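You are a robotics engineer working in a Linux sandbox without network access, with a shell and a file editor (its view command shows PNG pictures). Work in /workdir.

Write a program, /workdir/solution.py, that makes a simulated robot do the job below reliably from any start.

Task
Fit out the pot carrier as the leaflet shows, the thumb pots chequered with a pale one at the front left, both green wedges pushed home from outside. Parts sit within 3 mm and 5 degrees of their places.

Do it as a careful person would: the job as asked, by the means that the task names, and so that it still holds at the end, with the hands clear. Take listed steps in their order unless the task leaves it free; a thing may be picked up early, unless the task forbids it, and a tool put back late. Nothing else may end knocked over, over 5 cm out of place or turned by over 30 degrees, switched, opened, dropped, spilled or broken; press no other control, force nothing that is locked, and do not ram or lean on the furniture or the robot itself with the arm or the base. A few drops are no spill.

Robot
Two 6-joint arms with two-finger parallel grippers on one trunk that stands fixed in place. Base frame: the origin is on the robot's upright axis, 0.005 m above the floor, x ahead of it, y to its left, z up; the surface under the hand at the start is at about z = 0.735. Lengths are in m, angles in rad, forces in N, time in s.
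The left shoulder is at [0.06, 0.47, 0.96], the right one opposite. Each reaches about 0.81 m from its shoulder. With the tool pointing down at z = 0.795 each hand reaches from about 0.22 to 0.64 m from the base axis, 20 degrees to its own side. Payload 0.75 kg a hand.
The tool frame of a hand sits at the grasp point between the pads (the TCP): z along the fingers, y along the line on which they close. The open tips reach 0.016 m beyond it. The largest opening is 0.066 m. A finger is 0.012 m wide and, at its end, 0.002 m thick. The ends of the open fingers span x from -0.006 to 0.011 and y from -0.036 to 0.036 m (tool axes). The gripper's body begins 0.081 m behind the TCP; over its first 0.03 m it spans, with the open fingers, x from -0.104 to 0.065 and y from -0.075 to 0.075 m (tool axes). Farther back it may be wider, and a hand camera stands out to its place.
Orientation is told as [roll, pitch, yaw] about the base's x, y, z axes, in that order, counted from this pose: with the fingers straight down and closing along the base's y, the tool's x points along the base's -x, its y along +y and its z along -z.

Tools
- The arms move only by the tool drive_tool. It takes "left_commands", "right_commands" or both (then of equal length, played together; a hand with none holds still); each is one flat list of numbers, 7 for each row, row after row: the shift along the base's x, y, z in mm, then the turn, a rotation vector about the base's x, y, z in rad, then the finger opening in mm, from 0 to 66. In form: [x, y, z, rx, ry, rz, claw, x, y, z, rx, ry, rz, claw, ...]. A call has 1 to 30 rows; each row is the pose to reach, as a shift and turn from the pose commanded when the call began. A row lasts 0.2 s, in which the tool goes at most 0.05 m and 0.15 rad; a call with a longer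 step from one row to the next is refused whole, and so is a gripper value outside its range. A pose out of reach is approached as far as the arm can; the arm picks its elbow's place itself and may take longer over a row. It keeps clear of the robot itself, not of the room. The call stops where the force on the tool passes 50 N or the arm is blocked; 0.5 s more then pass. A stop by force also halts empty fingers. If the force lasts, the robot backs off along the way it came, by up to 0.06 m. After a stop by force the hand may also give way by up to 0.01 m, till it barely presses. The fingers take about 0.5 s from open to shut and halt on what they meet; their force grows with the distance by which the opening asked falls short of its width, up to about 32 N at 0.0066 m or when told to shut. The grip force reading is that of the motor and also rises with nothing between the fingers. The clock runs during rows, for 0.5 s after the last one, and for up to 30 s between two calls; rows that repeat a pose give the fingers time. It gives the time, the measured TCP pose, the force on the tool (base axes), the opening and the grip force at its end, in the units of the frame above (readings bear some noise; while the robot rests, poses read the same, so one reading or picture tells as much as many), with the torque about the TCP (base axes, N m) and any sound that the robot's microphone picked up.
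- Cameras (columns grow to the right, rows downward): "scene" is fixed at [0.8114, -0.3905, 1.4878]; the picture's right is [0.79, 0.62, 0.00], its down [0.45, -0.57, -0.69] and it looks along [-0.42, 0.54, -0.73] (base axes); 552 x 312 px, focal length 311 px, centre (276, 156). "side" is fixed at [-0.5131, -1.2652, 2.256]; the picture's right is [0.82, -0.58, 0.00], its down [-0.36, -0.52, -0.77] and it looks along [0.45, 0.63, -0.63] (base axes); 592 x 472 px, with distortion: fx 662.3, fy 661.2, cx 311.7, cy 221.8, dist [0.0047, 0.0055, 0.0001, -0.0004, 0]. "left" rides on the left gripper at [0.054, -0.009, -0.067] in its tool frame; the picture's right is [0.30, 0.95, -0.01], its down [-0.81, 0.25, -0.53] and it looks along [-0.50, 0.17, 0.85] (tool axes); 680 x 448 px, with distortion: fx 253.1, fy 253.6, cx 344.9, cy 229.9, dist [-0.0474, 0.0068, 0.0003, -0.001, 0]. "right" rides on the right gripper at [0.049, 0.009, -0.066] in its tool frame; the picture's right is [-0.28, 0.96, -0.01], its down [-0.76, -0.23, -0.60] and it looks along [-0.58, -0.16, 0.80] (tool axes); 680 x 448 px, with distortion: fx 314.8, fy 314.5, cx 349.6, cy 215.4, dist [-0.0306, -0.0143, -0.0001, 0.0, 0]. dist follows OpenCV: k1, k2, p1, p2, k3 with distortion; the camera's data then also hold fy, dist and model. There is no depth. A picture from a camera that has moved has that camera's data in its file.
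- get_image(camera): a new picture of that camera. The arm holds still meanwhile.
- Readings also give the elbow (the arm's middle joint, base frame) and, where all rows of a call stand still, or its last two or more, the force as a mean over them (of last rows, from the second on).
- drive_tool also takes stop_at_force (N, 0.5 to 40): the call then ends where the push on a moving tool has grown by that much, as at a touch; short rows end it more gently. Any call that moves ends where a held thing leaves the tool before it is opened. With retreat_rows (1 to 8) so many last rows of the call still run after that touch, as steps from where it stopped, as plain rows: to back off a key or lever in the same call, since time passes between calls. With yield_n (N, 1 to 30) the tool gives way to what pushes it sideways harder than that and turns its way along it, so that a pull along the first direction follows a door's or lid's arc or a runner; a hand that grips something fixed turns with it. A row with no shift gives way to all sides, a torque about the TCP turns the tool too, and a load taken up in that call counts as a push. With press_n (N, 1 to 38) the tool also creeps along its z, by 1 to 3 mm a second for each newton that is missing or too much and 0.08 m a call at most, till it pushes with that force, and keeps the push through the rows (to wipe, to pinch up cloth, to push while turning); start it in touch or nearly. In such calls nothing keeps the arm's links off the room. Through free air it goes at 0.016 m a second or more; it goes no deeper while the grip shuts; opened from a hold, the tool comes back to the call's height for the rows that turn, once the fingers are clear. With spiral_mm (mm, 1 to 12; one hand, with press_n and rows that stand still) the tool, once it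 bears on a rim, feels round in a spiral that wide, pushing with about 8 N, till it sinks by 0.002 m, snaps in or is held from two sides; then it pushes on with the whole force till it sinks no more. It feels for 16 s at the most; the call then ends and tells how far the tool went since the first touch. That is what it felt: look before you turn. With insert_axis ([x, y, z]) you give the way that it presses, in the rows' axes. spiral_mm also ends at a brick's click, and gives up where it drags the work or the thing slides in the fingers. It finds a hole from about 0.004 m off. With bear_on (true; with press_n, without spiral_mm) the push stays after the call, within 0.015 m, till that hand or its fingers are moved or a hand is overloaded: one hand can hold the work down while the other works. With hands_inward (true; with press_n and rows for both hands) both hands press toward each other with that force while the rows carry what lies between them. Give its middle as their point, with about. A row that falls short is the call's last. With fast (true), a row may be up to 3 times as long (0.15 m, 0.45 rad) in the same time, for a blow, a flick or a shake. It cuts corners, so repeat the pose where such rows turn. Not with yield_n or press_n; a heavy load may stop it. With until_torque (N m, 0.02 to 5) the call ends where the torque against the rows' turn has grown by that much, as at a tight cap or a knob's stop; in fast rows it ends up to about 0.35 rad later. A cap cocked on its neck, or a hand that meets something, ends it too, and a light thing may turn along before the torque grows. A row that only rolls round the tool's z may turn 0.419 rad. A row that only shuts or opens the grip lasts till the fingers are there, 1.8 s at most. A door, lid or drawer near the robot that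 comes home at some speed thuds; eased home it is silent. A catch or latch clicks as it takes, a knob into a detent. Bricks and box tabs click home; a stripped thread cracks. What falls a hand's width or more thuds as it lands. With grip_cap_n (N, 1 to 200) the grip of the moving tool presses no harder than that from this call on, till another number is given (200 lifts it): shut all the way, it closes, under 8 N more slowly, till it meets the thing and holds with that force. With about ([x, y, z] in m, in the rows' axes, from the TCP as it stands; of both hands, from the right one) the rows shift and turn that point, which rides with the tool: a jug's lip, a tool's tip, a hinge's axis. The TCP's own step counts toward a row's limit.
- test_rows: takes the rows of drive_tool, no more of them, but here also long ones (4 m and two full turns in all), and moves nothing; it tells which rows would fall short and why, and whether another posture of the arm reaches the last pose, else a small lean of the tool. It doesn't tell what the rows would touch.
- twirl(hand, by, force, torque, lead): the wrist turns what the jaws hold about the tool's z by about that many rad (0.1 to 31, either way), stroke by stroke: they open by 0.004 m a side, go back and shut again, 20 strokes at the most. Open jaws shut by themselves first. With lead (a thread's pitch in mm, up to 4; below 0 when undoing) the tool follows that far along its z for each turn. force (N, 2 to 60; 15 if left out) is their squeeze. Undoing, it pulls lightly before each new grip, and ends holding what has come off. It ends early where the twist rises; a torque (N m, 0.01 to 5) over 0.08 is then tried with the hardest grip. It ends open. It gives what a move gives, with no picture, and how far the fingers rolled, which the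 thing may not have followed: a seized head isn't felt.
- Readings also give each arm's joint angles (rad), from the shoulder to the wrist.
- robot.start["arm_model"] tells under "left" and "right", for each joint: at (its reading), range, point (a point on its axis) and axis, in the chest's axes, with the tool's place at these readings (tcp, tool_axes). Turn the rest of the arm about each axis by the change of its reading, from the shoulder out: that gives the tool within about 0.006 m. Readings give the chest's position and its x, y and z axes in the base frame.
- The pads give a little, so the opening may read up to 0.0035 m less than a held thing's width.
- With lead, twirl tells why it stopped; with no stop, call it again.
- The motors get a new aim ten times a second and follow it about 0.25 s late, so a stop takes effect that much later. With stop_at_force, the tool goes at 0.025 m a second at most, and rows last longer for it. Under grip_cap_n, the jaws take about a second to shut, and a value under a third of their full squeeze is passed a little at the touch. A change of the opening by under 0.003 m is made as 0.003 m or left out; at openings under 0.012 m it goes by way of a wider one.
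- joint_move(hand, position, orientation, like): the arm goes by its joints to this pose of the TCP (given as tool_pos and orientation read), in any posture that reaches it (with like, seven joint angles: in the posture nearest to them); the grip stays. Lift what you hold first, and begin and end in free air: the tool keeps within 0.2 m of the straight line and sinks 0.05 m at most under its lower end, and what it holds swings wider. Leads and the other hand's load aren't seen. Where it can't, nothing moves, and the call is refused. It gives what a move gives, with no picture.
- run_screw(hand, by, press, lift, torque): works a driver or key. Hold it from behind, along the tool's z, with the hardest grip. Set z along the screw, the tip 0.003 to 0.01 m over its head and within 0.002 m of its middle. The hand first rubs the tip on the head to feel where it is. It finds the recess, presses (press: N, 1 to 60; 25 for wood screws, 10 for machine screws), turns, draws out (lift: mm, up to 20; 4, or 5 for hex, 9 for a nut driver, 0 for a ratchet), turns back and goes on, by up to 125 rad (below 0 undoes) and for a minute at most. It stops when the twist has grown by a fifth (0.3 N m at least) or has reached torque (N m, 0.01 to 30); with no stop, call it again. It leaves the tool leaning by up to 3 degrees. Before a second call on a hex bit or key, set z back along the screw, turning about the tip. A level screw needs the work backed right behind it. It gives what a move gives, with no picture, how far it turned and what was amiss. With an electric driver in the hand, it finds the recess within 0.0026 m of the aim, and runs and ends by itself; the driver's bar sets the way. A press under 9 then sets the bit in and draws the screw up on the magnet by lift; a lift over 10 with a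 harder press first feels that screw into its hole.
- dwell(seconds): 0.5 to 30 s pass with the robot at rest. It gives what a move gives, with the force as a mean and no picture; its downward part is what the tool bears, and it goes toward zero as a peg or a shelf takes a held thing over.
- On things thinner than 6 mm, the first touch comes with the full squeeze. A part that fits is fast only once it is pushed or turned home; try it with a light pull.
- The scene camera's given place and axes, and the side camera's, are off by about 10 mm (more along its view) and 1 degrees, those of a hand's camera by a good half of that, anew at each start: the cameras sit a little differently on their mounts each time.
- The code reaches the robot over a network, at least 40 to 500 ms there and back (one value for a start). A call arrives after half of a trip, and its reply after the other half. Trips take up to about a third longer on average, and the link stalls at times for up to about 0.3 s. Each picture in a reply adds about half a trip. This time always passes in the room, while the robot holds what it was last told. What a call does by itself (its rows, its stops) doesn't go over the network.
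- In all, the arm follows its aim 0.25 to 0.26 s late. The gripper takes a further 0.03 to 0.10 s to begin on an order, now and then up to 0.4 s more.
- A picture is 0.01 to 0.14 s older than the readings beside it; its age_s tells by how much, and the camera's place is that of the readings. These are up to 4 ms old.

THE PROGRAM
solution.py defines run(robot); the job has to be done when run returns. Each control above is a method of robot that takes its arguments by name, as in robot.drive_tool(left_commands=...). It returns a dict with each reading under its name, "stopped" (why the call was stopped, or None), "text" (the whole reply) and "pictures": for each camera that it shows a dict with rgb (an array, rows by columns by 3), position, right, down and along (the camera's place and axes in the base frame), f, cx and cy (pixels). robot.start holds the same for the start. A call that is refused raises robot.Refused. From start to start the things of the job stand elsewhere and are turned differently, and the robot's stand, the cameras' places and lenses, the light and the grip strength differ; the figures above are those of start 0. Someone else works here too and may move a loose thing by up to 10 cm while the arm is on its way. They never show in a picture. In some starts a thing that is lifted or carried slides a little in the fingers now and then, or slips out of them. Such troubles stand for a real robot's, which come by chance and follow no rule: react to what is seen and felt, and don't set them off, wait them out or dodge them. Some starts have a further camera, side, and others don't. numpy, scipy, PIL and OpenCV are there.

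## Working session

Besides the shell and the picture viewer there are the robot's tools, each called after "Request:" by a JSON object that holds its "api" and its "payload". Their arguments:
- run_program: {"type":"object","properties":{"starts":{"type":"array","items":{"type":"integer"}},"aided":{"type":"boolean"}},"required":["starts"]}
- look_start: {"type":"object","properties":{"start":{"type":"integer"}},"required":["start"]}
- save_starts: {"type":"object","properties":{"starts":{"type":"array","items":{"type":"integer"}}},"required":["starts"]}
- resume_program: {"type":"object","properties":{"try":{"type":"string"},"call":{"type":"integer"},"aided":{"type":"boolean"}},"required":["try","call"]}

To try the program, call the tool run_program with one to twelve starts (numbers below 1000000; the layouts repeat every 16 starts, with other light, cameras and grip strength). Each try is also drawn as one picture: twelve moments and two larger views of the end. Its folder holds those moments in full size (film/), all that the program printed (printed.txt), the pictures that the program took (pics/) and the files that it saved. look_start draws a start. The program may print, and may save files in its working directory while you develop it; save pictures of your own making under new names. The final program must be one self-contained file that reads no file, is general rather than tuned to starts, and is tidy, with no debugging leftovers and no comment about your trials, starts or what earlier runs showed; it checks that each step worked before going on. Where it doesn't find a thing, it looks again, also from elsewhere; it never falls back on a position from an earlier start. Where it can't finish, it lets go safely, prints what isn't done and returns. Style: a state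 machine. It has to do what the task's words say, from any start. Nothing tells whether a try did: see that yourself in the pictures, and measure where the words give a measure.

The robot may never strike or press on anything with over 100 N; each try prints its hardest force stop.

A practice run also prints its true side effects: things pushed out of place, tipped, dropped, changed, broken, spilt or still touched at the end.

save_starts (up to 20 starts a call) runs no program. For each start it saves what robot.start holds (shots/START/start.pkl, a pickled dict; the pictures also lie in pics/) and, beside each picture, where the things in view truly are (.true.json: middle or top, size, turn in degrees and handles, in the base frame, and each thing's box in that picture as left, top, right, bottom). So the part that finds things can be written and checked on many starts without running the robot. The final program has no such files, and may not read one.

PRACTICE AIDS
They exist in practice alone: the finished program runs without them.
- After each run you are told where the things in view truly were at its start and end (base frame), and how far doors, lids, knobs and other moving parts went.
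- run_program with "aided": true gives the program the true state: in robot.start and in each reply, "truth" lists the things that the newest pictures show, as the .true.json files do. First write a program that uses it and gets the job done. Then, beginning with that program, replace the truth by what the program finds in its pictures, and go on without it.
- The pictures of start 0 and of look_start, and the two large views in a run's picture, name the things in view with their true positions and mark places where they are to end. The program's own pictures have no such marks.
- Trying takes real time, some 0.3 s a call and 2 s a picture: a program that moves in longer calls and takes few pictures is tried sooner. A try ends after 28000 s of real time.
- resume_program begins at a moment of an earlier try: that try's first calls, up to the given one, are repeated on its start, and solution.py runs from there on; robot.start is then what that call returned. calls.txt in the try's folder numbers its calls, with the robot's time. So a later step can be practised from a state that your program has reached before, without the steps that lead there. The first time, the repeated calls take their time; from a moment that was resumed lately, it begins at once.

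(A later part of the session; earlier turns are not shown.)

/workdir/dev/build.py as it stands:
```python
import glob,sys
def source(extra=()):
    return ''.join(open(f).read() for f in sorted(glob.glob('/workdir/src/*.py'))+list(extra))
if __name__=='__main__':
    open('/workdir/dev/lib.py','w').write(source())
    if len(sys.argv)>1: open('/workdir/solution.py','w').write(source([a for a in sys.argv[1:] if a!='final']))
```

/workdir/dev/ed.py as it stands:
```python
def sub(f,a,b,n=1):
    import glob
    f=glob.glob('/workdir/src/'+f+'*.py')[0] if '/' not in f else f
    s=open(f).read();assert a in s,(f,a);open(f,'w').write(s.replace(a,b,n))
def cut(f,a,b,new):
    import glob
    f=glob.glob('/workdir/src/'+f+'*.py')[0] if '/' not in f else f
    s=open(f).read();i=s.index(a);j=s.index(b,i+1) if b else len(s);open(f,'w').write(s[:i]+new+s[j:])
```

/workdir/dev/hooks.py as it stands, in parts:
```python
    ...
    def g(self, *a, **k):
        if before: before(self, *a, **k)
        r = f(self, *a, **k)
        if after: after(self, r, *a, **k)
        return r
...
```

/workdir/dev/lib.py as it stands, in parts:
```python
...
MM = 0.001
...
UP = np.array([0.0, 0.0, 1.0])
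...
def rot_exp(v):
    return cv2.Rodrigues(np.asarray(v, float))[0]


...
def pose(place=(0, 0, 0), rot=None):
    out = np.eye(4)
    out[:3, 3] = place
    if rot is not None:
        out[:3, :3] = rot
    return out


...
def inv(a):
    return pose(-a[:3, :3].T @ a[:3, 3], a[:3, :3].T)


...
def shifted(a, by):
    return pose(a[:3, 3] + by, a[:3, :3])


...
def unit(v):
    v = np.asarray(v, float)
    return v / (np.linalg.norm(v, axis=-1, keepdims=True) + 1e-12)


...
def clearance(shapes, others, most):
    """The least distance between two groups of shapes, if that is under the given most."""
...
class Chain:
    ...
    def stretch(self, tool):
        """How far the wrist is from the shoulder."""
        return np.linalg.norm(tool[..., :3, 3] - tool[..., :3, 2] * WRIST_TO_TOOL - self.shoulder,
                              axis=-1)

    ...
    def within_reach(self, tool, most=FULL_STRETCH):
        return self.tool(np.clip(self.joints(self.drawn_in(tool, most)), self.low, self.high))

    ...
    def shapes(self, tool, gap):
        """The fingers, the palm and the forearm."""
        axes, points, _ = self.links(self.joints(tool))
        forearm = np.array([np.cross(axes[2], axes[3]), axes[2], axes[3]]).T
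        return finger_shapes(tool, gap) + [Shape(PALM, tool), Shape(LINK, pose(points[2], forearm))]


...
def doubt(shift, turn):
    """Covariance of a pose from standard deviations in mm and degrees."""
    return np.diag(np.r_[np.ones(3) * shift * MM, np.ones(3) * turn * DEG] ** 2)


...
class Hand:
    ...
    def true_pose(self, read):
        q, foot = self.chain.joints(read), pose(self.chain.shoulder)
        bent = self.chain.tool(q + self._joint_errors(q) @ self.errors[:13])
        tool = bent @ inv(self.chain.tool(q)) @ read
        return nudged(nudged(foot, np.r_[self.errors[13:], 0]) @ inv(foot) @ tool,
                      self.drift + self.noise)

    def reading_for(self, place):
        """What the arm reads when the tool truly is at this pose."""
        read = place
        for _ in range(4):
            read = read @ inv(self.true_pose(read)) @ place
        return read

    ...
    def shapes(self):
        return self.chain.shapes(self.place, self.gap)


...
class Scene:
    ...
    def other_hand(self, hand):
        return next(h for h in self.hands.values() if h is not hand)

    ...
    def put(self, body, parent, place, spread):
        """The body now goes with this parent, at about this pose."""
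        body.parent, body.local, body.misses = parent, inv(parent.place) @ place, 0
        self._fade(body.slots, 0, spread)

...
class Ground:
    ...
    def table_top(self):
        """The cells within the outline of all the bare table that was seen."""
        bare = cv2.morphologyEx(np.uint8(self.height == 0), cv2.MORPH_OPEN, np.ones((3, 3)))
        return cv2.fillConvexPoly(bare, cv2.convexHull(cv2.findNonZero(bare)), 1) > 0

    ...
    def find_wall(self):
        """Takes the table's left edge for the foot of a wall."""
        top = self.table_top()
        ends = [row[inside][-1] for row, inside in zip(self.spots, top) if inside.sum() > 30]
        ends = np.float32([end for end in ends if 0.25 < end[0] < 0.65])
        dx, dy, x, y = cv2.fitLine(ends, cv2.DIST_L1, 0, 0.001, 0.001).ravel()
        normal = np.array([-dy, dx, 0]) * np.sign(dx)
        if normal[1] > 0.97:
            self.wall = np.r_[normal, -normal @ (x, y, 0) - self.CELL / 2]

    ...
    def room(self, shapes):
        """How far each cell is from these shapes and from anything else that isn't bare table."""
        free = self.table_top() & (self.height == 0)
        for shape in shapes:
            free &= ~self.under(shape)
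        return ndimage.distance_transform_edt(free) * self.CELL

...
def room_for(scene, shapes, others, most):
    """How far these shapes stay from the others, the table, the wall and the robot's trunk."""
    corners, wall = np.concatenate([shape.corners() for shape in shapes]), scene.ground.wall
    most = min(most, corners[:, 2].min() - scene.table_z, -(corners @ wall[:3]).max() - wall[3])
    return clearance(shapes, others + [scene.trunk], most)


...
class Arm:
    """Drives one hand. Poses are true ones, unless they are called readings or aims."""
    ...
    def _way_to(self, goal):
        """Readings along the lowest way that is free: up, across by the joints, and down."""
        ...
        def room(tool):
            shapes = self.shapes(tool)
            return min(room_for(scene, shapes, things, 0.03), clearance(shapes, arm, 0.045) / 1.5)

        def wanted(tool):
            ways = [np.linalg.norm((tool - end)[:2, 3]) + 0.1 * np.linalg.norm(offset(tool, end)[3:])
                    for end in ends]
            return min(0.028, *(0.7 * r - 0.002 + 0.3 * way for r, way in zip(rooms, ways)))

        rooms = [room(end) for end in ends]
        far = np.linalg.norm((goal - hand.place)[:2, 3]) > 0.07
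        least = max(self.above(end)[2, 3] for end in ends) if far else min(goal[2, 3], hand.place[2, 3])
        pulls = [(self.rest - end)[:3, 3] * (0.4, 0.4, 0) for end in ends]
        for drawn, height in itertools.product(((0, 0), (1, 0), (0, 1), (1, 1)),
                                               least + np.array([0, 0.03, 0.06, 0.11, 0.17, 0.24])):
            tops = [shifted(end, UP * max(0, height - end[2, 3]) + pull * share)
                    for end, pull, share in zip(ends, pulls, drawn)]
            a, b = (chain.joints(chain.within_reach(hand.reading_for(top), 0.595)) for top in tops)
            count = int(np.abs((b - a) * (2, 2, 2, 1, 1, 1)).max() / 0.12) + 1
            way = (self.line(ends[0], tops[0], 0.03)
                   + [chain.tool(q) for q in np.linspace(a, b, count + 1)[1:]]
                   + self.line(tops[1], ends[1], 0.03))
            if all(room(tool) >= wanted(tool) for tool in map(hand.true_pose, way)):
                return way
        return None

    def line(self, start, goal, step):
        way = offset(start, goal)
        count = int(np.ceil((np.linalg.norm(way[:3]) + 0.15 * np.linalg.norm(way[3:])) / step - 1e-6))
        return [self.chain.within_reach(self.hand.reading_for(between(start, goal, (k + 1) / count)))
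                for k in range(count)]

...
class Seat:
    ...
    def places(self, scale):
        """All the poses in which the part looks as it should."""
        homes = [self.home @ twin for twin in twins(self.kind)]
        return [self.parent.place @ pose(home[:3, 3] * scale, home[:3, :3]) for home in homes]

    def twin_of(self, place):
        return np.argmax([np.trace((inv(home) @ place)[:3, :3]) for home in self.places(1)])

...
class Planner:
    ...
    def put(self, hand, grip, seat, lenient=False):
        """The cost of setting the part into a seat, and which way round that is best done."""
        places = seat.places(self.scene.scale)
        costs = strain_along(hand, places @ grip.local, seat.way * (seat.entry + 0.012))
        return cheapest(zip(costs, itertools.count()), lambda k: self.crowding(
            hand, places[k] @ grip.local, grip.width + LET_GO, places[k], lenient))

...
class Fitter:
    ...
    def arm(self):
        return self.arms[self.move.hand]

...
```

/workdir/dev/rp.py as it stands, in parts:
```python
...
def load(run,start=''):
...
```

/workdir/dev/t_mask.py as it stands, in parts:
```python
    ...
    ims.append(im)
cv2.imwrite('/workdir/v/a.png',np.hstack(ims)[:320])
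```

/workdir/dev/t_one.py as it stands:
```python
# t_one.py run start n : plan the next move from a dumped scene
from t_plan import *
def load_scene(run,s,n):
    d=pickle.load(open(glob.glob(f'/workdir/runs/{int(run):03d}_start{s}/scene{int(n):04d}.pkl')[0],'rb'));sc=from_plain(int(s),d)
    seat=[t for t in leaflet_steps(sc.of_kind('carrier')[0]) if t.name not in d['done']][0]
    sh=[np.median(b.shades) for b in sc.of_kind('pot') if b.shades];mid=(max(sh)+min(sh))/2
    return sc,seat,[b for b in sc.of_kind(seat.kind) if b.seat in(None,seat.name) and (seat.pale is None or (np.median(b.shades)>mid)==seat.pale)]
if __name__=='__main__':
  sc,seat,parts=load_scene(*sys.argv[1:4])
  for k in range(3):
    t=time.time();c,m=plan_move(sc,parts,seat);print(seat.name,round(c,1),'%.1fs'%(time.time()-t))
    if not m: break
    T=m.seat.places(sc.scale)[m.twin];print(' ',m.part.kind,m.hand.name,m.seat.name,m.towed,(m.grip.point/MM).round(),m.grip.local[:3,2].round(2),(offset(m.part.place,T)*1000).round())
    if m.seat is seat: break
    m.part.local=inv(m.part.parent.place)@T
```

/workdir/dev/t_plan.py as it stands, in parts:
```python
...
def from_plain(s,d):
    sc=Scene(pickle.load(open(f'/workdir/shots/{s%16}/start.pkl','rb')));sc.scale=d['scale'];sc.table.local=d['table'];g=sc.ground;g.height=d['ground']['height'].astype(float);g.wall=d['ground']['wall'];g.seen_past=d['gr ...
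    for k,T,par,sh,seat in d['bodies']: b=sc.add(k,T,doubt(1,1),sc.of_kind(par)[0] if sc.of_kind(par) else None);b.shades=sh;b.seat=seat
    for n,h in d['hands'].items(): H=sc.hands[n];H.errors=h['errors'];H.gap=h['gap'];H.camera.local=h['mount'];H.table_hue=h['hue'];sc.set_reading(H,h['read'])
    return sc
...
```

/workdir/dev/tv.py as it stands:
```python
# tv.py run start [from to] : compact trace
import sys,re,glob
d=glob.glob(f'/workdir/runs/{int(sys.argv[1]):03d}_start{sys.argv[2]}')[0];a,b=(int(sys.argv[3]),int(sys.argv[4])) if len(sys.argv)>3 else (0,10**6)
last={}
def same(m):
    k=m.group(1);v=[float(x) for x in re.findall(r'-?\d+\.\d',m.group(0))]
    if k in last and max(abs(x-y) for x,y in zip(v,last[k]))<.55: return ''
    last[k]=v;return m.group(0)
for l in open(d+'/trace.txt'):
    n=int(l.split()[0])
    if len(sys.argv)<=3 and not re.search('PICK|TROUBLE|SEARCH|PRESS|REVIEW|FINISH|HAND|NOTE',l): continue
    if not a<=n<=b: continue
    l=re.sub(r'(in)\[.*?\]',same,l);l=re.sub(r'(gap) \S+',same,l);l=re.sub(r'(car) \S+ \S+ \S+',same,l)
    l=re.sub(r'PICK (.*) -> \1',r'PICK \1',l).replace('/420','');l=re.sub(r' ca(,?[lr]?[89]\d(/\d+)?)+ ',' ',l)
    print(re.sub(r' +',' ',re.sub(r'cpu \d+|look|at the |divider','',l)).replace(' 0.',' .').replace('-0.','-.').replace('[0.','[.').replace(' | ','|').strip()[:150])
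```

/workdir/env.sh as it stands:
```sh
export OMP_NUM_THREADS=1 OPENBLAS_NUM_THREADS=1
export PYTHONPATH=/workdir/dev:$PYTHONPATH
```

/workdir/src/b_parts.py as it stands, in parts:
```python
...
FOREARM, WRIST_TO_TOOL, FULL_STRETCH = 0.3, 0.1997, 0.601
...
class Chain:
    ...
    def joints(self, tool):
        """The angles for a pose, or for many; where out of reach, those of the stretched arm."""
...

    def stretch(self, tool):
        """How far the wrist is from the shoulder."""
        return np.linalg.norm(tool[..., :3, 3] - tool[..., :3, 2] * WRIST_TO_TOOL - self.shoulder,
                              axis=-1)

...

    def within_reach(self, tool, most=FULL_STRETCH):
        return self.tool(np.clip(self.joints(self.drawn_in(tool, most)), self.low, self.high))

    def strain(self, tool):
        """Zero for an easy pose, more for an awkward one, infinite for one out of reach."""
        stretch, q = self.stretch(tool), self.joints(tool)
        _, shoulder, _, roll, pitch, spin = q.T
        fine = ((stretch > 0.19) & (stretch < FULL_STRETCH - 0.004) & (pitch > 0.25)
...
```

```bash
cd /workdir && . env.sh && cd dev && python3 tv.py 13 37 769 815; python3 tv.py 13 38 575 600; cat t_plan.py
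```

```text
769 r po84 [.7 .5 -.1|.2 .2 .1]
769 CHOOSE
769 PICK dark pot 1 back left at [ .319 -.08 .745] x 0 tilt 20 slack 0 open 66
772 l po96/413 tool[-38.7 -.5 -115.9|-.1 .3 .6]
773 GRIP
774 l po92 tool[-5.8 -.3 -25.7|.0 .1 .5]
776 l po92 tool[.5 -.9 .4|-.1 -.2 -.2]
777 LIFT
779 l po89 [-286.7 234.4 30.3|-.7 -.4 44.2] in[-.8 .1 -.6|-.6 .3 .6] gap 41.1
779 CARRY
782 l po86 [-22.1 -30.2 160.5|.1 1.2 .7] car 519.1 117.2 -88.9
782 TROUBLE the left arm has no free way
782 RECOVER
783 l po86 [-22.1 -30.3 160.3|.1 1.2 .6]
783 CARRY
785 l po86 [-22.6 -32.9 157.0|.3 .2 .2]
785 TROUBLE the left arm has no free way
785 RECOVER
786 l po85 [-22.6 -32.9 156.8|.3 .2 .2]
786 CARRY
786 NOTE aside
788 l po87 [-.8 -1.6 179.6|1.3 1.1 .9]
790 l po87 [2.2 2.8 20.5|.3 .4 -.2]
790 SET_DOWN
792 l po87 [3.6 2.1 4.7|.0 .0 .2]
794 l po87 [-.9 2.2 -.7|.0 -.2 -.3]
794 RELEASE
797 CHECK
798 l po91 [-2.3 1.5 -.1|-.3 -.2 .1]
798 CHOOSE
798 PICK dark pot 1 back left at [.641 .338 .745] x 0 tilt 20 slack 0 open 66
801 l po95/414 tool[-46.9 .5 -124.9|.0 -.3 -.2]
802 GRIP
803 l po91 tool[-8.6 -1.4 -28.4|.1 .2 .2]
805 l po92 tool[-1.4 -.4 -.2|.0 -.3 .5]
806 LIFT
808 l po89 [123.6 -95.5 28.6|-.5 -.2 43.7] in[.4 -.0 -1.4|-.2 .2 .0]
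808 CARRY
811 l po88 [-19.9 -28.2 157.9|1.8 1.4 .2]
811 TROUBLE the left arm has no free way
811 RECOVER
812 l po87 [-19.9 -28.3 157.7|1.8 1.4 .2]
812 CARRY
814 l po87 [-24.2 -31.3 157.4|.5 .4 .3]
814 TROUBLE the left arm has no free way
814 RECOVER
815 l po88 [-24.1 -31.4 157.4|.5 .4 .3]
815 CARRY
815 NOTE aside
575 CHECK
576 l po88 [-.7 -.6 -.5|.2 .0 .2] car 559.5 172.4 -70.6
576 CHOOSE
576 PICK dark pot 1 back left at [ .358 -.068 .745] x 0 tilt 20 slack 0 open 66
580 l po93/204 tool[-45.8 -8.0 -125.9|2.6 -3.2 .9]
581 GRIP
582 l po91 tool[-6.8 -4.2 -25.8|1.1 -.3 .4]
584 l po92 tool[-5.7 -.5 -20.9|.1 -.1 .0]
586 l po87 tool[4.2 -1.2 .7|.2 .4 .2]
588 l po89 tool[.8 -.5 .6|-.0 .0 .4]
589 LIFT
591 l po84 [-251.0 299.3 33.1|-.4 -.7 -31.1] in[-.3 .0 -.7|-.1 1.3 -.3] gap 39.5
591 CARRY
594 l po85 [-25.9 -20.9 161.8|2.9 2.0 -.6]
594 TROUBLE the left arm has no free way
594 RECOVER
595 l po85 [-25.9 -20.9 161.8|3.0 2.0 -.7]
595 CARRY
597 l po86 [-28.3 -26.1 161.5|1.1 .2 .2]
597 TROUBLE the left arm has no free way
597 RECOVER
598 l po84 [-28.2 -26.1 161.6|1.1 .2 .2]
598 CARRY
598 NOTE aside
600 l po86 [-3.2 2.7 186.5|2.1 2.8 1.9]
from tr import *
import os
def from_plain(s,d):
    sc=Scene(pickle.load(open(f'/workdir/shots/{s%16}/start.pkl','rb')));sc.scale=d['scale'];sc.table.local=d['table'];g=sc.ground;g.height=d['ground']['height'].astype(float);g.wall=d['ground']['wall'];g.seen_past=d['ground']['seen_past']
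    for k,T,par,sh,seat in d['bodies']: b=sc.add(k,T,doubt(1,1),sc.of_kind(par)[0] if sc.of_kind(par) else None);b.shades=sh;b.seat=seat
    for n,h in d['hands'].items(): H=sc.hands[n];H.errors=h['errors'];H.gap=h['gap'];H.camera.local=h['mount'];H.table_hue=h['hue'];sc.set_reading(H,h['read'])
    return sc
def scene_for(s):
    if os.path.exists(f'/workdir/scenes/plain{s}.pkl'): return from_plain(s,pickle.load(open(f'/workdir/scenes/plain{s}.pkl','rb')))
    sc=Scene(pickle.load(open(f'/workdir/shots/{s}/start.pkl','rb')))
    if os.path.exists(f'/workdir/scenes/scene{s}.pkl'):
        H=sc.hands;sc=pickle.load(open(f'/workdir/scenes/scene{s}.pkl','rb'));sc.trunk=Shape(TRUNK,pose((0,0,.96)));sc.ground.find_wall()
        for n in H: sc.hands[n].chain=H[n].chain
        for b in sc.bodies: sc.ground.account_for(sc.shape(b),.02*(b.kind in SLATS))
        return sc
    TL,sc.scale=truth(s);sc.table.local[2,3]=[t for t in TL if t[0]=='carrier'][0][1][2,3]
    for k,T,n in TL:
        if T[2,3]<sc.table_z+.002: T[2,3]=sc.table_z
        sc.add(k,T,doubt(1,1)).shades=[float(n[0]=='p')]
    g=sc.ground;g.wall[3]=-.64;g.height[(g.spots[...,0]>.2)&(g.spots[...,1]<.64)&(g.spots[...,1]>-.3)]=0
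    return sc
if __name__=='__main__':
  for s in map(int,sys.argv[1:]):
    sc=scene_for(s);C=sc.of_kind('carrier')[0];t=time.time();o='';sh=[np.median(b.shades) for b in sc.of_kind('pot')];mid=(max(sh)+min(sh))/2
    for seat in leaflet_steps(C):
        parts=[b for b in sc.of_kind(seat.kind) if b.parent is not C and (seat.pale is None or seat.pale==(np.median(b.shades)>mid))]
        o+=' '+seat.kind[:2]+':'
        if not parts: parts=[sc.add(seat.kind,flat_pose(.26,.3,sc.table_z,0),doubt(1,1))];o+='?'
        for k in range(5):
            c,m=plan_move(sc,parts,seat)
            if m is None: o+='NONE(%d)'%len(Planner(sc,parts[0]).picks);sc.put(parts[0],C,seat.places(sc.scale)[0],doubt(1,1));break
            o+='%s%s%.0f/%.0f%s'%('' if m.part in parts else '*',m.hand.name[0].upper(),c,np.arccos(-m.grip.local[2,2])/DEG*(np.sign(m.grip.local[0,2]) if seat.kind=='wedge' else 1),'s%.0f'%abs(m.slack/DEG) if m.slack else '')
            if m.part.kind in SLATS and m.part.place[1,3]<.41: sc.ground.account_for(sc.shape(m.part),0)
            if m.seat.kind=='carrier': o+=str(((m.seat.places(sc.scale)[0]-C.place)[:2,3]*100).round())
            sc.put(C if m.seat.kind=='carrier' else m.part,m.seat.parent,m.seat.places(sc.scale)[m.twin],doubt(1,1))
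            if m.seat is seat: break
            o+='>'
    print('#',s,'%.0fs'%(time.time()-t),o.replace('po:',''),flush=True)
```

```bash
cd /workdir && cat src/a_geom.py | sed -n 95,250p
```

```text
    return nudged(a, offset(a, b) * share)


def yaw_of(a):
    return np.arctan2(a[1, 0], a[0, 0])


def tilt_of(a):
    return np.arccos(np.clip(a[2, 2], -1, 1))


def wrap(angle, period=2 * np.pi):
    return (angle + period / 2) % period - period / 2


def unit(v):
    v = np.asarray(v, float)
    return v / (np.linalg.norm(v, axis=-1, keepdims=True) + 1e-12)


def skew(v):
    return np.array([[0, -v[2], v[1]], [v[2], 0, -v[0]], [-v[1], v[0], 0.0]])


def adjoint(a):
    """Carries a small step made in a's own axes over to the outer axes."""
    out = np.zeros((6, 6))
    out[:3, :3] = out[3:, 3:] = a[:3, :3]
    out[:3, 3:] = skew(a[:3, 3]) @ a[:3, :3]
    return out


class Solid:
    """A union of convex pieces, with points along the edges that it shows."""

    def __init__(self, pieces, spacing=1.0, outline_only=False):
        self.outline_only = outline_only
        self.pieces = [np.asarray(p, float) * MM for p in pieces]
        self.corners = np.concatenate(self.pieces)
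        self.low, self.high = self.corners.min(0), self.corners.max(0)
        self.middle = (self.low + self.high) / 2
        self.radius = np.linalg.norm(self.corners - self.middle, axis=1).max()
        faces = [self._faces(p) for p in self.pieces]
        most = max(len(f) for f in faces)
        self.planes = np.array([np.r_[f, np.repeat(f[:1], most - len(f), 0)] for f in faces])
        self._trace_edges(faces, spacing * MM)
        self.outline = np.r_[np.unique(self.corners, axis=0),
                             self.points[(self.rank < spacing / 4) & ~self.hollow]]

    @staticmethod
    def _faces(corners):
        kept = []
        for plane in ConvexHull(corners).equations:
            if not any(plane[:3] @ other[:3] > 0.99999 for other in kept):
                kept.append(plane)
        return np.array(kept)

    def _trace_edges(self, faces, spacing):
        ends, shares, ranks, first = [], [], [], 0
        for corners, planes in zip(self.pieces, faces):
            on = np.abs(corners @ planes[:, :3].T + planes[:, 3]) < 2e-5
            for i, j in itertools.combinations(range(len(corners)), 2):
                length = np.linalg.norm(corners[i] - corners[j])
                if (on[i] & on[j]).sum() >= 2 and length > 1e-4:
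                    n = max(1, int(round(length / spacing)))
                    ends += [(first + i, first + j)] * n
                    shares += list((np.arange(n) + 0.5) / n)
                    ranks += list(((np.arange(n) - n // 2) * 0.618034 + 0.3 / n) % 1)
            first += len(corners)
        ends, shares = np.array(ends), np.array(shares)[:, None]
        a, b = self.corners[ends[:, 0]], self.corners[ends[:, 1]]
        points, along = a + (b - a) * shares, unit(b - a)
        u = unit(np.cross(along, [0.53, 0.37, 0.76]))
        v = np.cross(along, u)
        ring = np.array([np.cos(t) * u + np.sin(t) * v for t in np.arange(24) * np.pi / 12])
        filled = np.array([self.depth(points + r * 0.15 * MM) > -1e-8 for r in ring])
        count = filled.sum(0)
        keep = (count != 12) & (count < 22)
        self.points, self.along = points[keep], along[keep]
        self.outward = unit((ring * ~filled[..., None]).sum(0))[keep]
        self.rank, self.hollow = np.array(ranks)[keep], count[keep] > 12

    def depth(self, points):
        """How deep each point lies in the solid; below zero outside."""
        flat = self.planes.reshape(-1, 4)
        d = (flat[:, :3] @ points.T + flat[:, 3:]).reshape(*self.planes.shape[:2], -1)
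        return -d.max(1).min(0)

    def hit(self, eye, points, grown=0.0):
        """The share of the way from the eye to each point at which it enters the solid."""
        out = np.full(len(points), np.inf)
        rays, to_middle = points - eye, self.middle - eye
        reach = self.radius + 3 * grown
        near = to_middle @ to_middle - (unit(rays) @ to_middle) ** 2 < reach ** 2
        if near.any():
            flat = self.planes.reshape(-1, 4).astype(np.float32)
            shape = (*self.planes.shape[:2], -1)
            start = (flat[:, :3] @ eye + flat[:, 3] - grown).astype(np.float32).reshape(shape)
            slope = (flat[:, :3] @ rays[near].T.astype(np.float32)).reshape(shape)
            slope[slope == 0] = 1e-12
            t = -start / slope
            enter = np.where(slope < 0, t, 0).max(1)
            leave = np.where(slope > 0, t, np.inf).min(1)
            out[near] = np.where((enter < leave) & (leave > 0), enter, np.inf).min(0)
        return out


class Shape:
    """A solid at a pose and a scale."""

    def __init__(self, solid, place, scale=1.0):
        self.solid, self.place, self.scale, self.back = solid, place, scale, inv(place)
        self.middle, self.radius = apply(place, solid.middle * scale), solid.radius * scale

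    def own(self, points):
        return apply(self.back, points) / self.scale

    def outline(self):
        return apply(self.place, self.solid.outline * self.scale)

    def corners(self):
        return apply(self.place, self.solid.corners * self.scale)

    def hides(self, eye, points, grown=0.0):
        return self.solid.hit(self.own(eye), self.own(points), grown) < 1


def clearance(shapes, others, most):
    """The least distance between two groups of shapes, if that is under the given most."""
    for a, b in itertools.product(shapes, others):
        apart = a.middle - b.middle
        if apart @ apart > (a.radius + b.radius + most) ** 2:
            continue
        for one, other in ((a, b), (b, a)):
            low, high = other.solid.low - max(most, 0), other.solid.high + max(most, 0)
            middle = other.own(one.middle)
            if (np.maximum(low - middle, middle - high) > one.radius / other.scale).any():
                break
            points = other.own(one.outline())
            points = points[((points > low) & (points < high)).all(1)]
            if len(points):
                most = min(most, -other.solid.depth(points).max() * other.scale)
    return most


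def box(x0, x1, y0, y1, z0, z1):
    return list(itertools.product((x0, x1), (y0, y1), (z0, z1)))


def layer(x0, x1, y0, y1, z):
    return list(itertools.product((x0, x1), (y0, y1), (z,)))


def mirrored(pieces, axis):
    sign = np.where(np.arange(3) == axis, -1, 1)
    return list(pieces) + [np.asarray(p) * sign for p in pieces]
```

```bash
cd /workdir && . env.sh && python3 dev/build.py && cd dev && cat > t_way.py <<'E'
from t_one import *
def held_scene(run,s,n):
    d=pickle.load(open(f'/workdir/runs/{int(run):03d}_start{s}/scene{int(n):04d}.pkl','rb'))
    sc,seat,parts=load_scene(run,s,n);part=None
    for b,t in zip(sc.bodies,d['bodies']):
        if t[2] in sc.hands: sc.put(b,sc.hands[t[2]],t[1],doubt(1,1));part=b
    return sc,seat,part
if __name__=='__main__':
  sc,seat,part=held_scene(*sys.argv[1:4]);H=part.parent;arm=Arm(None,sc,H);arm.claw=0
  tw=seat.twin_of(part.place);goal=shifted(seat.places(sc.scale)[tw],UP*(seat.entry+.018))@inv(part.local)
  things=sc.shapes([part]);oth=sc.other_hand(H).shapes()
  for h in np.arange(0,.13,.01):
    T=shifted(goal,UP*h);R=H.true_pose(H.chain.within_reach(H.reading_for(T)));sh=arm.shapes(R)
    print('%.0f'%(h/MM),((R-T)[:3,3]/MM).round(),'%.3f'%H.chain.stretch(H.reading_for(T)),[round(room_for(sc,[x],things,.03)/MM) for x in sh],round(clearance(sh,oth,.045)/MM))
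  print(arm._way_to(goal) is not None)
E
python3 t_way.py 13 37 782; python3 t_way.py 13 38 594
```

```text
0 [-0.  0. -0.] 0.598 [27, 30, 30, 30, 15] 45
10 [-0.  0. -0.] 0.600 [30, 30, 30, 30, 15] 45
20 [-1.  0. -0.] 0.602 [30, 30, 30, 30, 15] 45
30 [-2.  2. -1.] 0.604 [29, 30, 30, 30, 13] 45
40 [-4.  3. -1.] 0.606 [27, 30, 30, 30, 13] 45
50 [-6.  4. -2.] 0.609 [26, 30, 30, 30, 12] 45
60 [-8.  6. -2.] 0.611 [25, 30, 30, 30, 11] 45
70 [-10.   7.  -3.] 0.614 [27, 30, 30, 30, 11] 45
80 [-12.   9.  -4.] 0.617 [30, 30, 30, 30, 10] 45
90 [-14.  10.  -5.] 0.619 [30, 30, 30, 30, 9] 45
100 [-16.  12.  -6.] 0.623 [30, 30, 30, 30, 8] 45
110 [-19.  14.  -8.] 0.626 [30, 30, 30, 30, 7] 45
120 [-21.  16.  -9.] 0.629 [30, 30, 30, 30, 12] 45
False
0 [-0.  0. -0.] 0.599 [27, 30, 30, 30, 15] 45
10 [-0.  0. -0.] 0.601 [28, 30, 30, 30, 15] 45
20 [-1.  1. -0.] 0.602 [27, 30, 30, 30, 13] 45
30 [-3.  2. -1.] 0.604 [25, 30, 30, 30, 12] 45
40 [-5.  2. -1.] 0.606 [24, 30, 30, 30, 11] 45
50 [-7.  4. -2.] 0.609 [22, 30, 30, 30, 11] 45
60 [-9.  5. -2.] 0.611 [23, 30, 30, 30, 10] 45
70 [-11.   6.  -3.] 0.614 [30, 30, 30, 30, 9] 45
80 [-13.   7.  -4.] 0.616 [30, 30, 30, 30, 8] 45
90 [-16.   8.  -5.] 0.619 [30, 30, 30, 30, 6] 45
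100 [-18.  10.  -6.] 0.622 [30, 30, 30, 30, 5] 45
110 [-21.  11.  -8.] 0.625 [30, 30, 30, 30, 10] 45
120 [-24.  12.  -9.] 0.629 [30, 30, 30, 30, 18] 45
False
```

```bash
cd /workdir && . env.sh && cat dev/ed.py && cd dev && cat > /tmp/e1.py <<'E'
from ed import *
sub('b_',"""    def within_reach(self, tool, most=FULL_STRETCH):
        return self.tool(np.clip(self.joints(self.drawn_in(tool, most)), self.low, self.high))
""","""    def within_reach(self, tool, most=FULL_STRETCH):
        \"\"\"The pose, leaned outward and drawn in as far as is needed for the arm to get there.\"\"\"
        axis = np.cross(tool[:3, 2], unit(self.to_wrist(tool)))
        lean = (self.stretch(tool) - most) / (WRIST_TO_TOOL * max(0.3, np.linalg.norm(axis)))
        tool = pose(tool[:3, 3], rot_exp(unit(axis) * np.clip(lean, 0, 0.2)) @ tool[:3, :3])
        return self.tool(np.clip(self.joints(self.drawn_in(tool, most)), self.low, self.high))
""")
cut('b_','    def stretch(self, tool):','    def within_reach','''    def to_wrist(self, tool):
        return tool[..., :3, 3] - tool[..., :3, 2] * WRIST_TO_TOOL - self.shoulder

    def stretch(self, tool):
        return np.linalg.norm(self.to_wrist(tool), axis=-1)

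    def drawn_in(self, tool, most):
        return shifted(tool, -unit(self.to_wrist(tool)) * max(0, self.stretch(tool) - most))

''')
E
cp /tmp/e1.py e1.py; python3 e1.py; cd ..; sed -n '/def to_wrist/,/def strain/p' src/b_parts.py; python3 dev/build.py; cd dev; python3 t_way.py 13 37 782; python3 t_way.py 13 38 594
cat > t_wall.py <<'E'
from tr import *
import matplotlib; matplotlib.use('Agg')
E
python3 -c "import matplotlib" 2>&1 | tail -1; cat plot.py
```

```text
def sub(f,a,b,n=1):
    import glob
    f=glob.glob('/workdir/src/'+f+'*.py')[0] if '/' not in f else f
    s=open(f).read();assert a in s,(f,a);open(f,'w').write(s.replace(a,b,n))
def cut(f,a,b,new):
    import glob
    f=glob.glob('/workdir/src/'+f+'*.py')[0] if '/' not in f else f
    s=open(f).read();i=s.index(a);j=s.index(b,i+1) if b else len(s);open(f,'w').write(s[:i]+new+s[j:])
    def to_wrist(self, tool):
        return tool[..., :3, 3] - tool[..., :3, 2] * WRIST_TO_TOOL - self.shoulder

    def stretch(self, tool):
        return np.linalg.norm(self.to_wrist(tool), axis=-1)

    def drawn_in(self, tool, most):
        return shifted(tool, -unit(self.to_wrist(tool)) * max(0, self.stretch(tool) - most))

    def within_reach(self, tool, most=FULL_STRETCH):
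        """The pose, leaned outward and drawn in as far as is needed for the arm to get there."""
        axis = np.cross(tool[:3, 2], unit(self.to_wrist(tool)))
        lean = (self.stretch(tool) - most) / (WRIST_TO_TOOL * max(0.3, np.linalg.norm(axis)))
        tool = pose(tool[:3, 3], rot_exp(unit(axis) * np.clip(lean, 0, 0.2)) @ tool[:3, :3])
        return self.tool(np.clip(self.joints(self.drawn_in(tool, most)), self.low, self.high))

    def strain(self, tool):
0 [-0.  0. -0.] 0.598 [27, 30, 30, 30, 15] 45
10 [-0.  0. -0.] 0.600 [30, 30, 30, 30, 15] 45
20 [ 0.  0. -0.] 0.602 [30, 30, 30, 30, 14] 45
30 [ 0.  0. -0.] 0.604 [30, 30, 30, 30, 15] 45
40 [0. 0. 0.] 0.606 [30, 30, 30, 30, 15] 45
50 [1. 0. 0.] 0.609 [30, 30, 30, 30, 16] 45
60 [1. 0. 0.] 0.611 [30, 30, 30, 30, 17] 45
70 [1. 0. 0.] 0.614 [30, 30, 30, 30, 18] 45
80 [1. 1. 0.] 0.617 [30, 30, 30, 30, 19] 45
90 [1. 1. 0.] 0.619 [30, 30, 30, 30, 20] 45
100 [1. 1. 0.] 0.623 [30, 30, 30, 30, 21] 45
110 [1. 1. 0.] 0.626 [30, 30, 30, 30, 23] 45
120 [1. 1. 0.] 0.629 [30, 30, 30, 30, 25] 45
True
0 [-0.  0. -0.] 0.599 [27, 30, 30, 30, 15] 45
10 [-0.  0. -0.] 0.601 [28, 30, 30, 30, 15] 45
20 [-0.  0. -0.] 0.602 [28, 30, 30, 30, 14] 45
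30 [-0.  0. -0.] 0.604 [28, 30, 30, 30, 14] 45
40 [-0.  0. -0.] 0.606 [28, 30, 30, 30, 15] 45
50 [-0.  0. -0.] 0.609 [28, 30, 30, 30, 16] 45
60 [-0.  0. -0.] 0.611 [28, 30, 30, 30, 17] 45
70 [-0.  0. -0.] 0.614 [30, 30, 30, 30, 18] 45
80 [-0.  0. -0.] 0.616 [30, 30, 30, 30, 20] 45
90 [-0.  0. -0.] 0.619 [30, 30, 30, 30, 21] 45
100 [-0.  0. -0.] 0.622 [30, 30, 30, 30, 23] 45
110 [-0.  0. -0.] 0.625 [30, 30, 30, 30, 25] 45
120 [-1.  0. -0.] 0.629 [30, 30, 30, 30, 29] 45
True
ModuleNotFoundError: No module named 'matplotlib'
import numpy as np,cv2
def panel(series,title='',w=420,h=300,line=False):
    im=np.full((h,w,3),255,np.uint8);X=np.concatenate([s[0] for s in series]);Y=np.concatenate([s[1] for s in series])
    x0,x1,y0,y1=X.min(),X.max()+1e-9,Y.min(),Y.max()+1e-9
    f=lambda x,y:(int(40+(x-x0)/(x1-x0)*(w-50)),int(h-20-(y-y0)/(y1-y0)*(h-40)))
    cv2.line(im,f(x0,0),f(x1,0),(190,)*3);cv2.line(im,f(0,y0),f(0,y1),(190,)*3)
    for s,c in zip(series,[(220,0,0),(0,150,0),(0,0,220),(200,140,0),(150,0,150),(0,150,150)]):
        P=[f(x,y) for x,y in zip(*s)]
        for p in P: cv2.circle(im,p,2,c,-1)
        if line: cv2.polylines(im,[np.array(P)],False,c,1,cv2.LINE_AA)
    for t,p in ((title,(w//3,12)),('%.3g'%y1,(0,25)),('%.3g'%y0,(0,h-20)),('%.3g'%x0,(35,h-4)),('%.3g'%x1,(w-45,h-4))): cv2.putText(im,t,p,0,.42,(0,0,0),1,cv2.LINE_AA)
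    return im
```

```bash
cd /workdir && . env.sh && cd dev && cat > e1.py <<'E'
from ed import *
sub('f_',"return min(0.028, *(0.7 * r - 0.002 + 0.3 * way for r, way in zip(rooms, ways)))","return min(0.03, *(0.7 * r + 0.3 * way for r, way in zip(rooms, ways)))")
sub('f_',"""        for drawn, height in itertools.product(((0, 0), (1, 0), (0, 1), (1, 1)),
                                               least + np.array([0, 0.03, 0.06, 0.11, 0.17, 0.24])):
""","""        heights = least + np.array([0, 0.03, 0.06, 0.11, 0.17, 0.24])
        for care, drawn, height in itertools.product((1, 0.5), np.ndindex(2, 2), heights):
""")
sub('f_',"if all(room(tool) >= wanted(tool) for","if all(room(tool) >= care * wanted(tool) - 0.002 for")
E
python3 e1.py; cd ..; python3 dev/build.py; cd dev
cat > t_wall.py <<'E'
from t_plan import *
ims=[]
for run,s in [(13,33),(13,36),(13,37),(13,38),(13,40),(13,41),(13,42),(13,44),(13,46),(12,32),(12,34),(12,35),(12,39)]:
    f=sorted(glob.glob(f'/workdir/runs/{run:03d}_start{s}/scene*.pkl'))
    if not f: continue
    sc=from_plain(s,pickle.load(open(f[0],'rb')));g=sc.ground;w0=g.wall.copy();g.wall=np.array([0,1,0,-.57]);g.find_wall()
    im=np.dstack([np.uint8(255*(1-g.height/.26))]*3);im[g.table_top()&(g.height>0),0]=0;im[g.height==0]=(160,255,160)
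    im=cv2.resize(im,None,fx=3,fy=3,interpolation=0)
    P=[(int(((-g.wall[3]-g.wall[0]*x)/g.wall[1]+.6)*300+1),int(x*300+1)) for x in (0,1)];cv2.line(im,*P,(0,0,255))
    cv2.putText(im,str(s),(5,20),0,.6,(0,0,255),2);ims.append(im);print(s,w0.round(3),g.wall.round(3))
while len(ims)%3: ims.append(ims[0]*0)
cv2.imwrite('/workdir/v/a.png',np.vstack([np.hstack(ims[i:i+3]) for i in range(0,len(ims),3)]))
E
python3 t_wall.py
```

```text
33 [ 0.    1.    0.   -0.57] [ 0.    1.    0.   -0.57]
36 [ 0.    1.    0.   -0.57] [ 0.    1.    0.   -0.57]
37 [ 0.053  0.999  0.    -0.622] [ 0.053  0.999  0.    -0.622]
38 [ 0.     1.     0.    -0.605] [ 0.     1.     0.    -0.605]
44 [ 0.     1.     0.    -0.665] [ 0.     1.     0.    -0.665]
32 [-0.053  0.999  0.    -0.62 ] [-0.053  0.999  0.    -0.62 ]
34 [ 0.105  0.995  0.    -0.725] [ 0.105  0.995  0.    -0.725]
35 [ 0.095  0.995  0.    -0.701] [ 0.095  0.995  0.    -0.701]
39 [ 0.036  0.999  0.    -0.646] [ 0.036  0.999  0.    -0.646]
```

View /workdir/v/a.png

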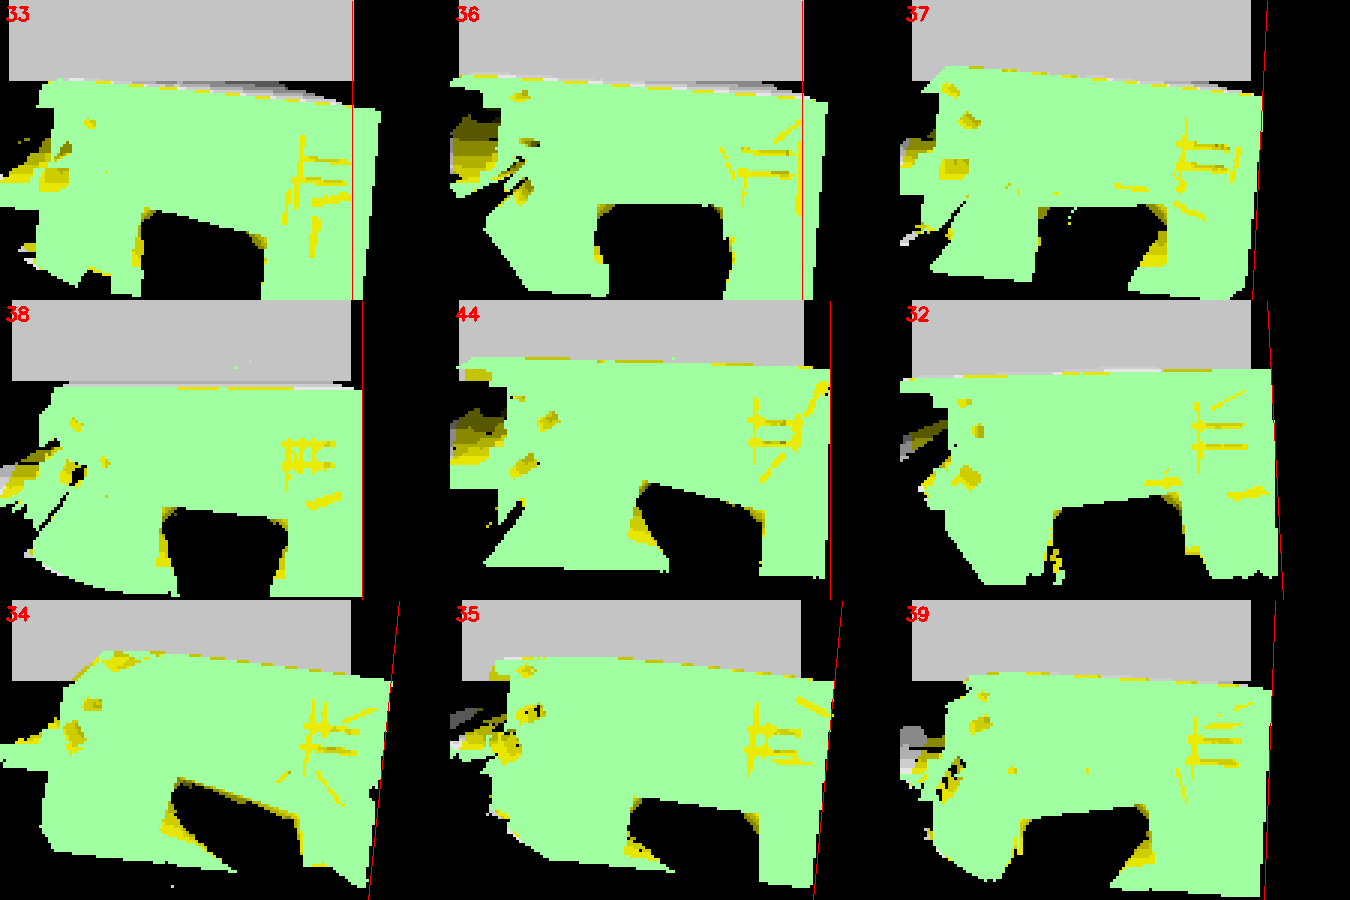

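```bash
cd /workdir && . env.sh && cd dev && cat > e1.py <<'E'
from ed import *
sub('e_sp',"if 0.25 < end[0] < 0.65])","if 0.4 < end[0] < 0.8])")
E
python3 e1.py; cd ..; python3 dev/build.py; cd dev; python3 t_wall.py; python3 tv.py 13 36 0 60; ls ../runs/013_start36/pics | head -40 | tr '\n' ' '; python3 t_one.py 13 36 $(ls ../runs/013_start36/scene*.pkl | head -1 | grep -o '[0-9]*.pkl' | tr -d .pkl)
```

```text
33 [ 0.    1.    0.   -0.57] [ 0.103  0.995  0.    -0.705]
36 [ 0.    1.    0.   -0.57] [ 0.083  0.997  0.    -0.686]
37 [ 0.053  0.999  0.    -0.622] [ 0.1    0.995  0.    -0.645]
38 [ 0.     1.     0.    -0.605] [ 0.     1.     0.    -0.605]
44 [ 0.     1.     0.    -0.665] [ 0.036  0.999  0.    -0.682]
32 [-0.053  0.999  0.    -0.62 ] [-0.036  0.999  0.    -0.629]
34 [ 0.105  0.995  0.    -0.725] [ 0.129  0.992  0.    -0.735]
35 [ 0.095  0.995  0.    -0.701] [ 0.115  0.993  0.    -0.71 ]
39 [ 0.036  0.999  0.    -0.646] [ 0.062  0.998  0.    -0.66 ]
0 SURVEY
3 l
5 l
7 l
9 l
11 l
14 l
17 r
19 r
21 r
23 r
23 CHOOSE
23 PICK long left at [.584 .557 .737] x 19 tilt 0 slack -36 open 33
27 l lo96 tool[-1.0 90.5 -154.9|.2 -.4 1.3]
28 GRIP
29 l lo98 tool[3.3 -.8 -30.6|.1 -.2 .2]
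31 l lo97 tool[4.3 -2.0 -4.5|.3 .2 .8]
33 l lo96 tool[3.9 -1.9 -4.5|.0 .5 1.5]
35 l lo97 tool[3.9 -2.0 -4.5|-.1 .7 1.7]
37 l lo95 tool[3.6 -1.9 -4.6|-.2 1.0 2.1]
39 l lo95 tool[3.6 -2.1 -4.6|-.1 .9 2.2]
41 l lo96 tool[3.6 -2.1 -4.5|-.1 .9 2.2]
43 l lo96 tool[4.0 -1.4 -5.3|-.3 1.1 2.6]
45 l lo96 tool[4.0 -1.5 -5.5|-.8 1.4 2.6]
46 TROUBLE the fingers don't get round the long
46 RECOVER
47 CHOOSE
47 PICK long left at [.584 .557 .738] x 19 tilt 0 slack -36 open 33
49 l lo96 tool[-5.3 92.3 -151.3|-.8 -1.1 -.7]
50 GRIP
51 l lo98 tool[-2.4 1.7 -31.7|.0 -.2 -.9]
53 l lo98 tool[-1.0 1.0 -6.7|-.3 -.6 .3]
55 l lo97 tool[-1.3 1.2 -6.4|-.2 -.7 .4]
57 l lo99 tool[-1.7 1.2 -6.0|-.3 -.7 .5]
59 l lo98 tool[-2.0 1.3 -5.5|-.3 -.4 .4]
000_left.json 000_left.png 000_right.json 000_right.png 000_scene.json 000_scene.png 000_side.json 000_side.png 004_left.json 004_left.png 007_left.json 007_left.png 010_left.json 010_left.png 012_left.json 012_left.png 015_left.json 015_left.png 019_left.json 019_left.png 023_right.json 023_right.png 026_right.json 026_right.png 029_right.json 029_right.png 032_right.json 032_right.png 038_left.json 038_left.png 040_left.json 040_left.png 042_left.json 042_left.png 044_left.json 044_left.png 047_left.json 047_left.png 049_left.json 049_left.png long divider 10.9 1.4s
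  long divider left long divider False [19.  0. 18.] [ 0.  0. -1.] [   14.   405.    15.    14.    18. -1875.]
```

```bash
cd /workdir && . env.sh && python3 - <<'E'
import cv2,numpy as np
d='runs/013_start36/pics/'
ims=[cv2.imread(d+f+'.png') for f in ('015_left','019_left','038_left','042_left')]
cv2.imwrite('v/a.png',np.vstack([np.hstack(ims[:2]),np.hstack(ims[2:])]))
E
grep -i -m6 'rack\|stand' dev/alltruth.txt | cut -c1-600; cat dev/tr.py
```

```text
# truth helpers + overlay drawing (import after lib)
import json,glob,sys,pickle,time
sys.path.insert(0,'/workdir/dev')
from lib import *
np.set_printoptions(suppress=True,linewidth=220)
KIND={'pot carrier':'carrier','black sign':'sign','carrier handle':'handle','locking wedge':'wedge','pale thumb pot':'pot','dark thumb pot':'pot','long divider':'long divider','short divider':'short divider'}
def truth_list(items):
    out=[];sc=[t['size'][0]/.3352 for t in items if t['name']=='carrier handle'];sc=sc[0] if sc else .965
    for t in items:
        if t['name'] not in KIND: continue
        k=KIND[t['name']];T=flat_pose(*t['centre'],t['yaw']*DEG)@pose(-SOLIDS[k].middle*sc)
        if not any(k==o[0] and np.linalg.norm(o[1][:3,3]-T[:3,3])<.004 for o in out): out.append((k,T,t['name']))
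    return out,sc
def truth(start):
    items=[]
    for f in glob.glob(f'/workdir/shots/{start%16}/pics/*.true.json'):
        j=json.load(open(f));items+=j if isinstance(j,list) else j.get('things',j.get('truth'))
    return truth_list(items)
def draw(p,fits,z=1):
    im=cv2.resize(((p.colour/255)**.75*255).astype(np.uint8),None,fx=z,fy=z,interpolation=cv2.INTER_CUBIC)
    for f,c in fits:
        ch=f._visible(f.step)
        if len(ch):
            for u in f._placed(f.step,ch)[3]: cv2.circle(im,tuple(int(round(x)) for x in (u+.5)*z-.5),0 if z<2 else 1,c,-1)
    return im[::-1,::-1].copy()
def grid(ims,cols,out='/workdir/v/a.png'):
    h=max(i.shape[0] for i in ims);w=max(i.shape[1] for i in ims);W=np.zeros((h*((len(ims)+cols-1)//cols),w*cols,3),np.uint8)
    for k,i in enumerate(ims): W[k//cols*h:k//cols*h+i.shape[0],k%cols*w:k%cols*w+i.shape[1]]=i if i.ndim==3 else i[...,None]
    cv2.imwrite(out,W[:,:,::-1])
```

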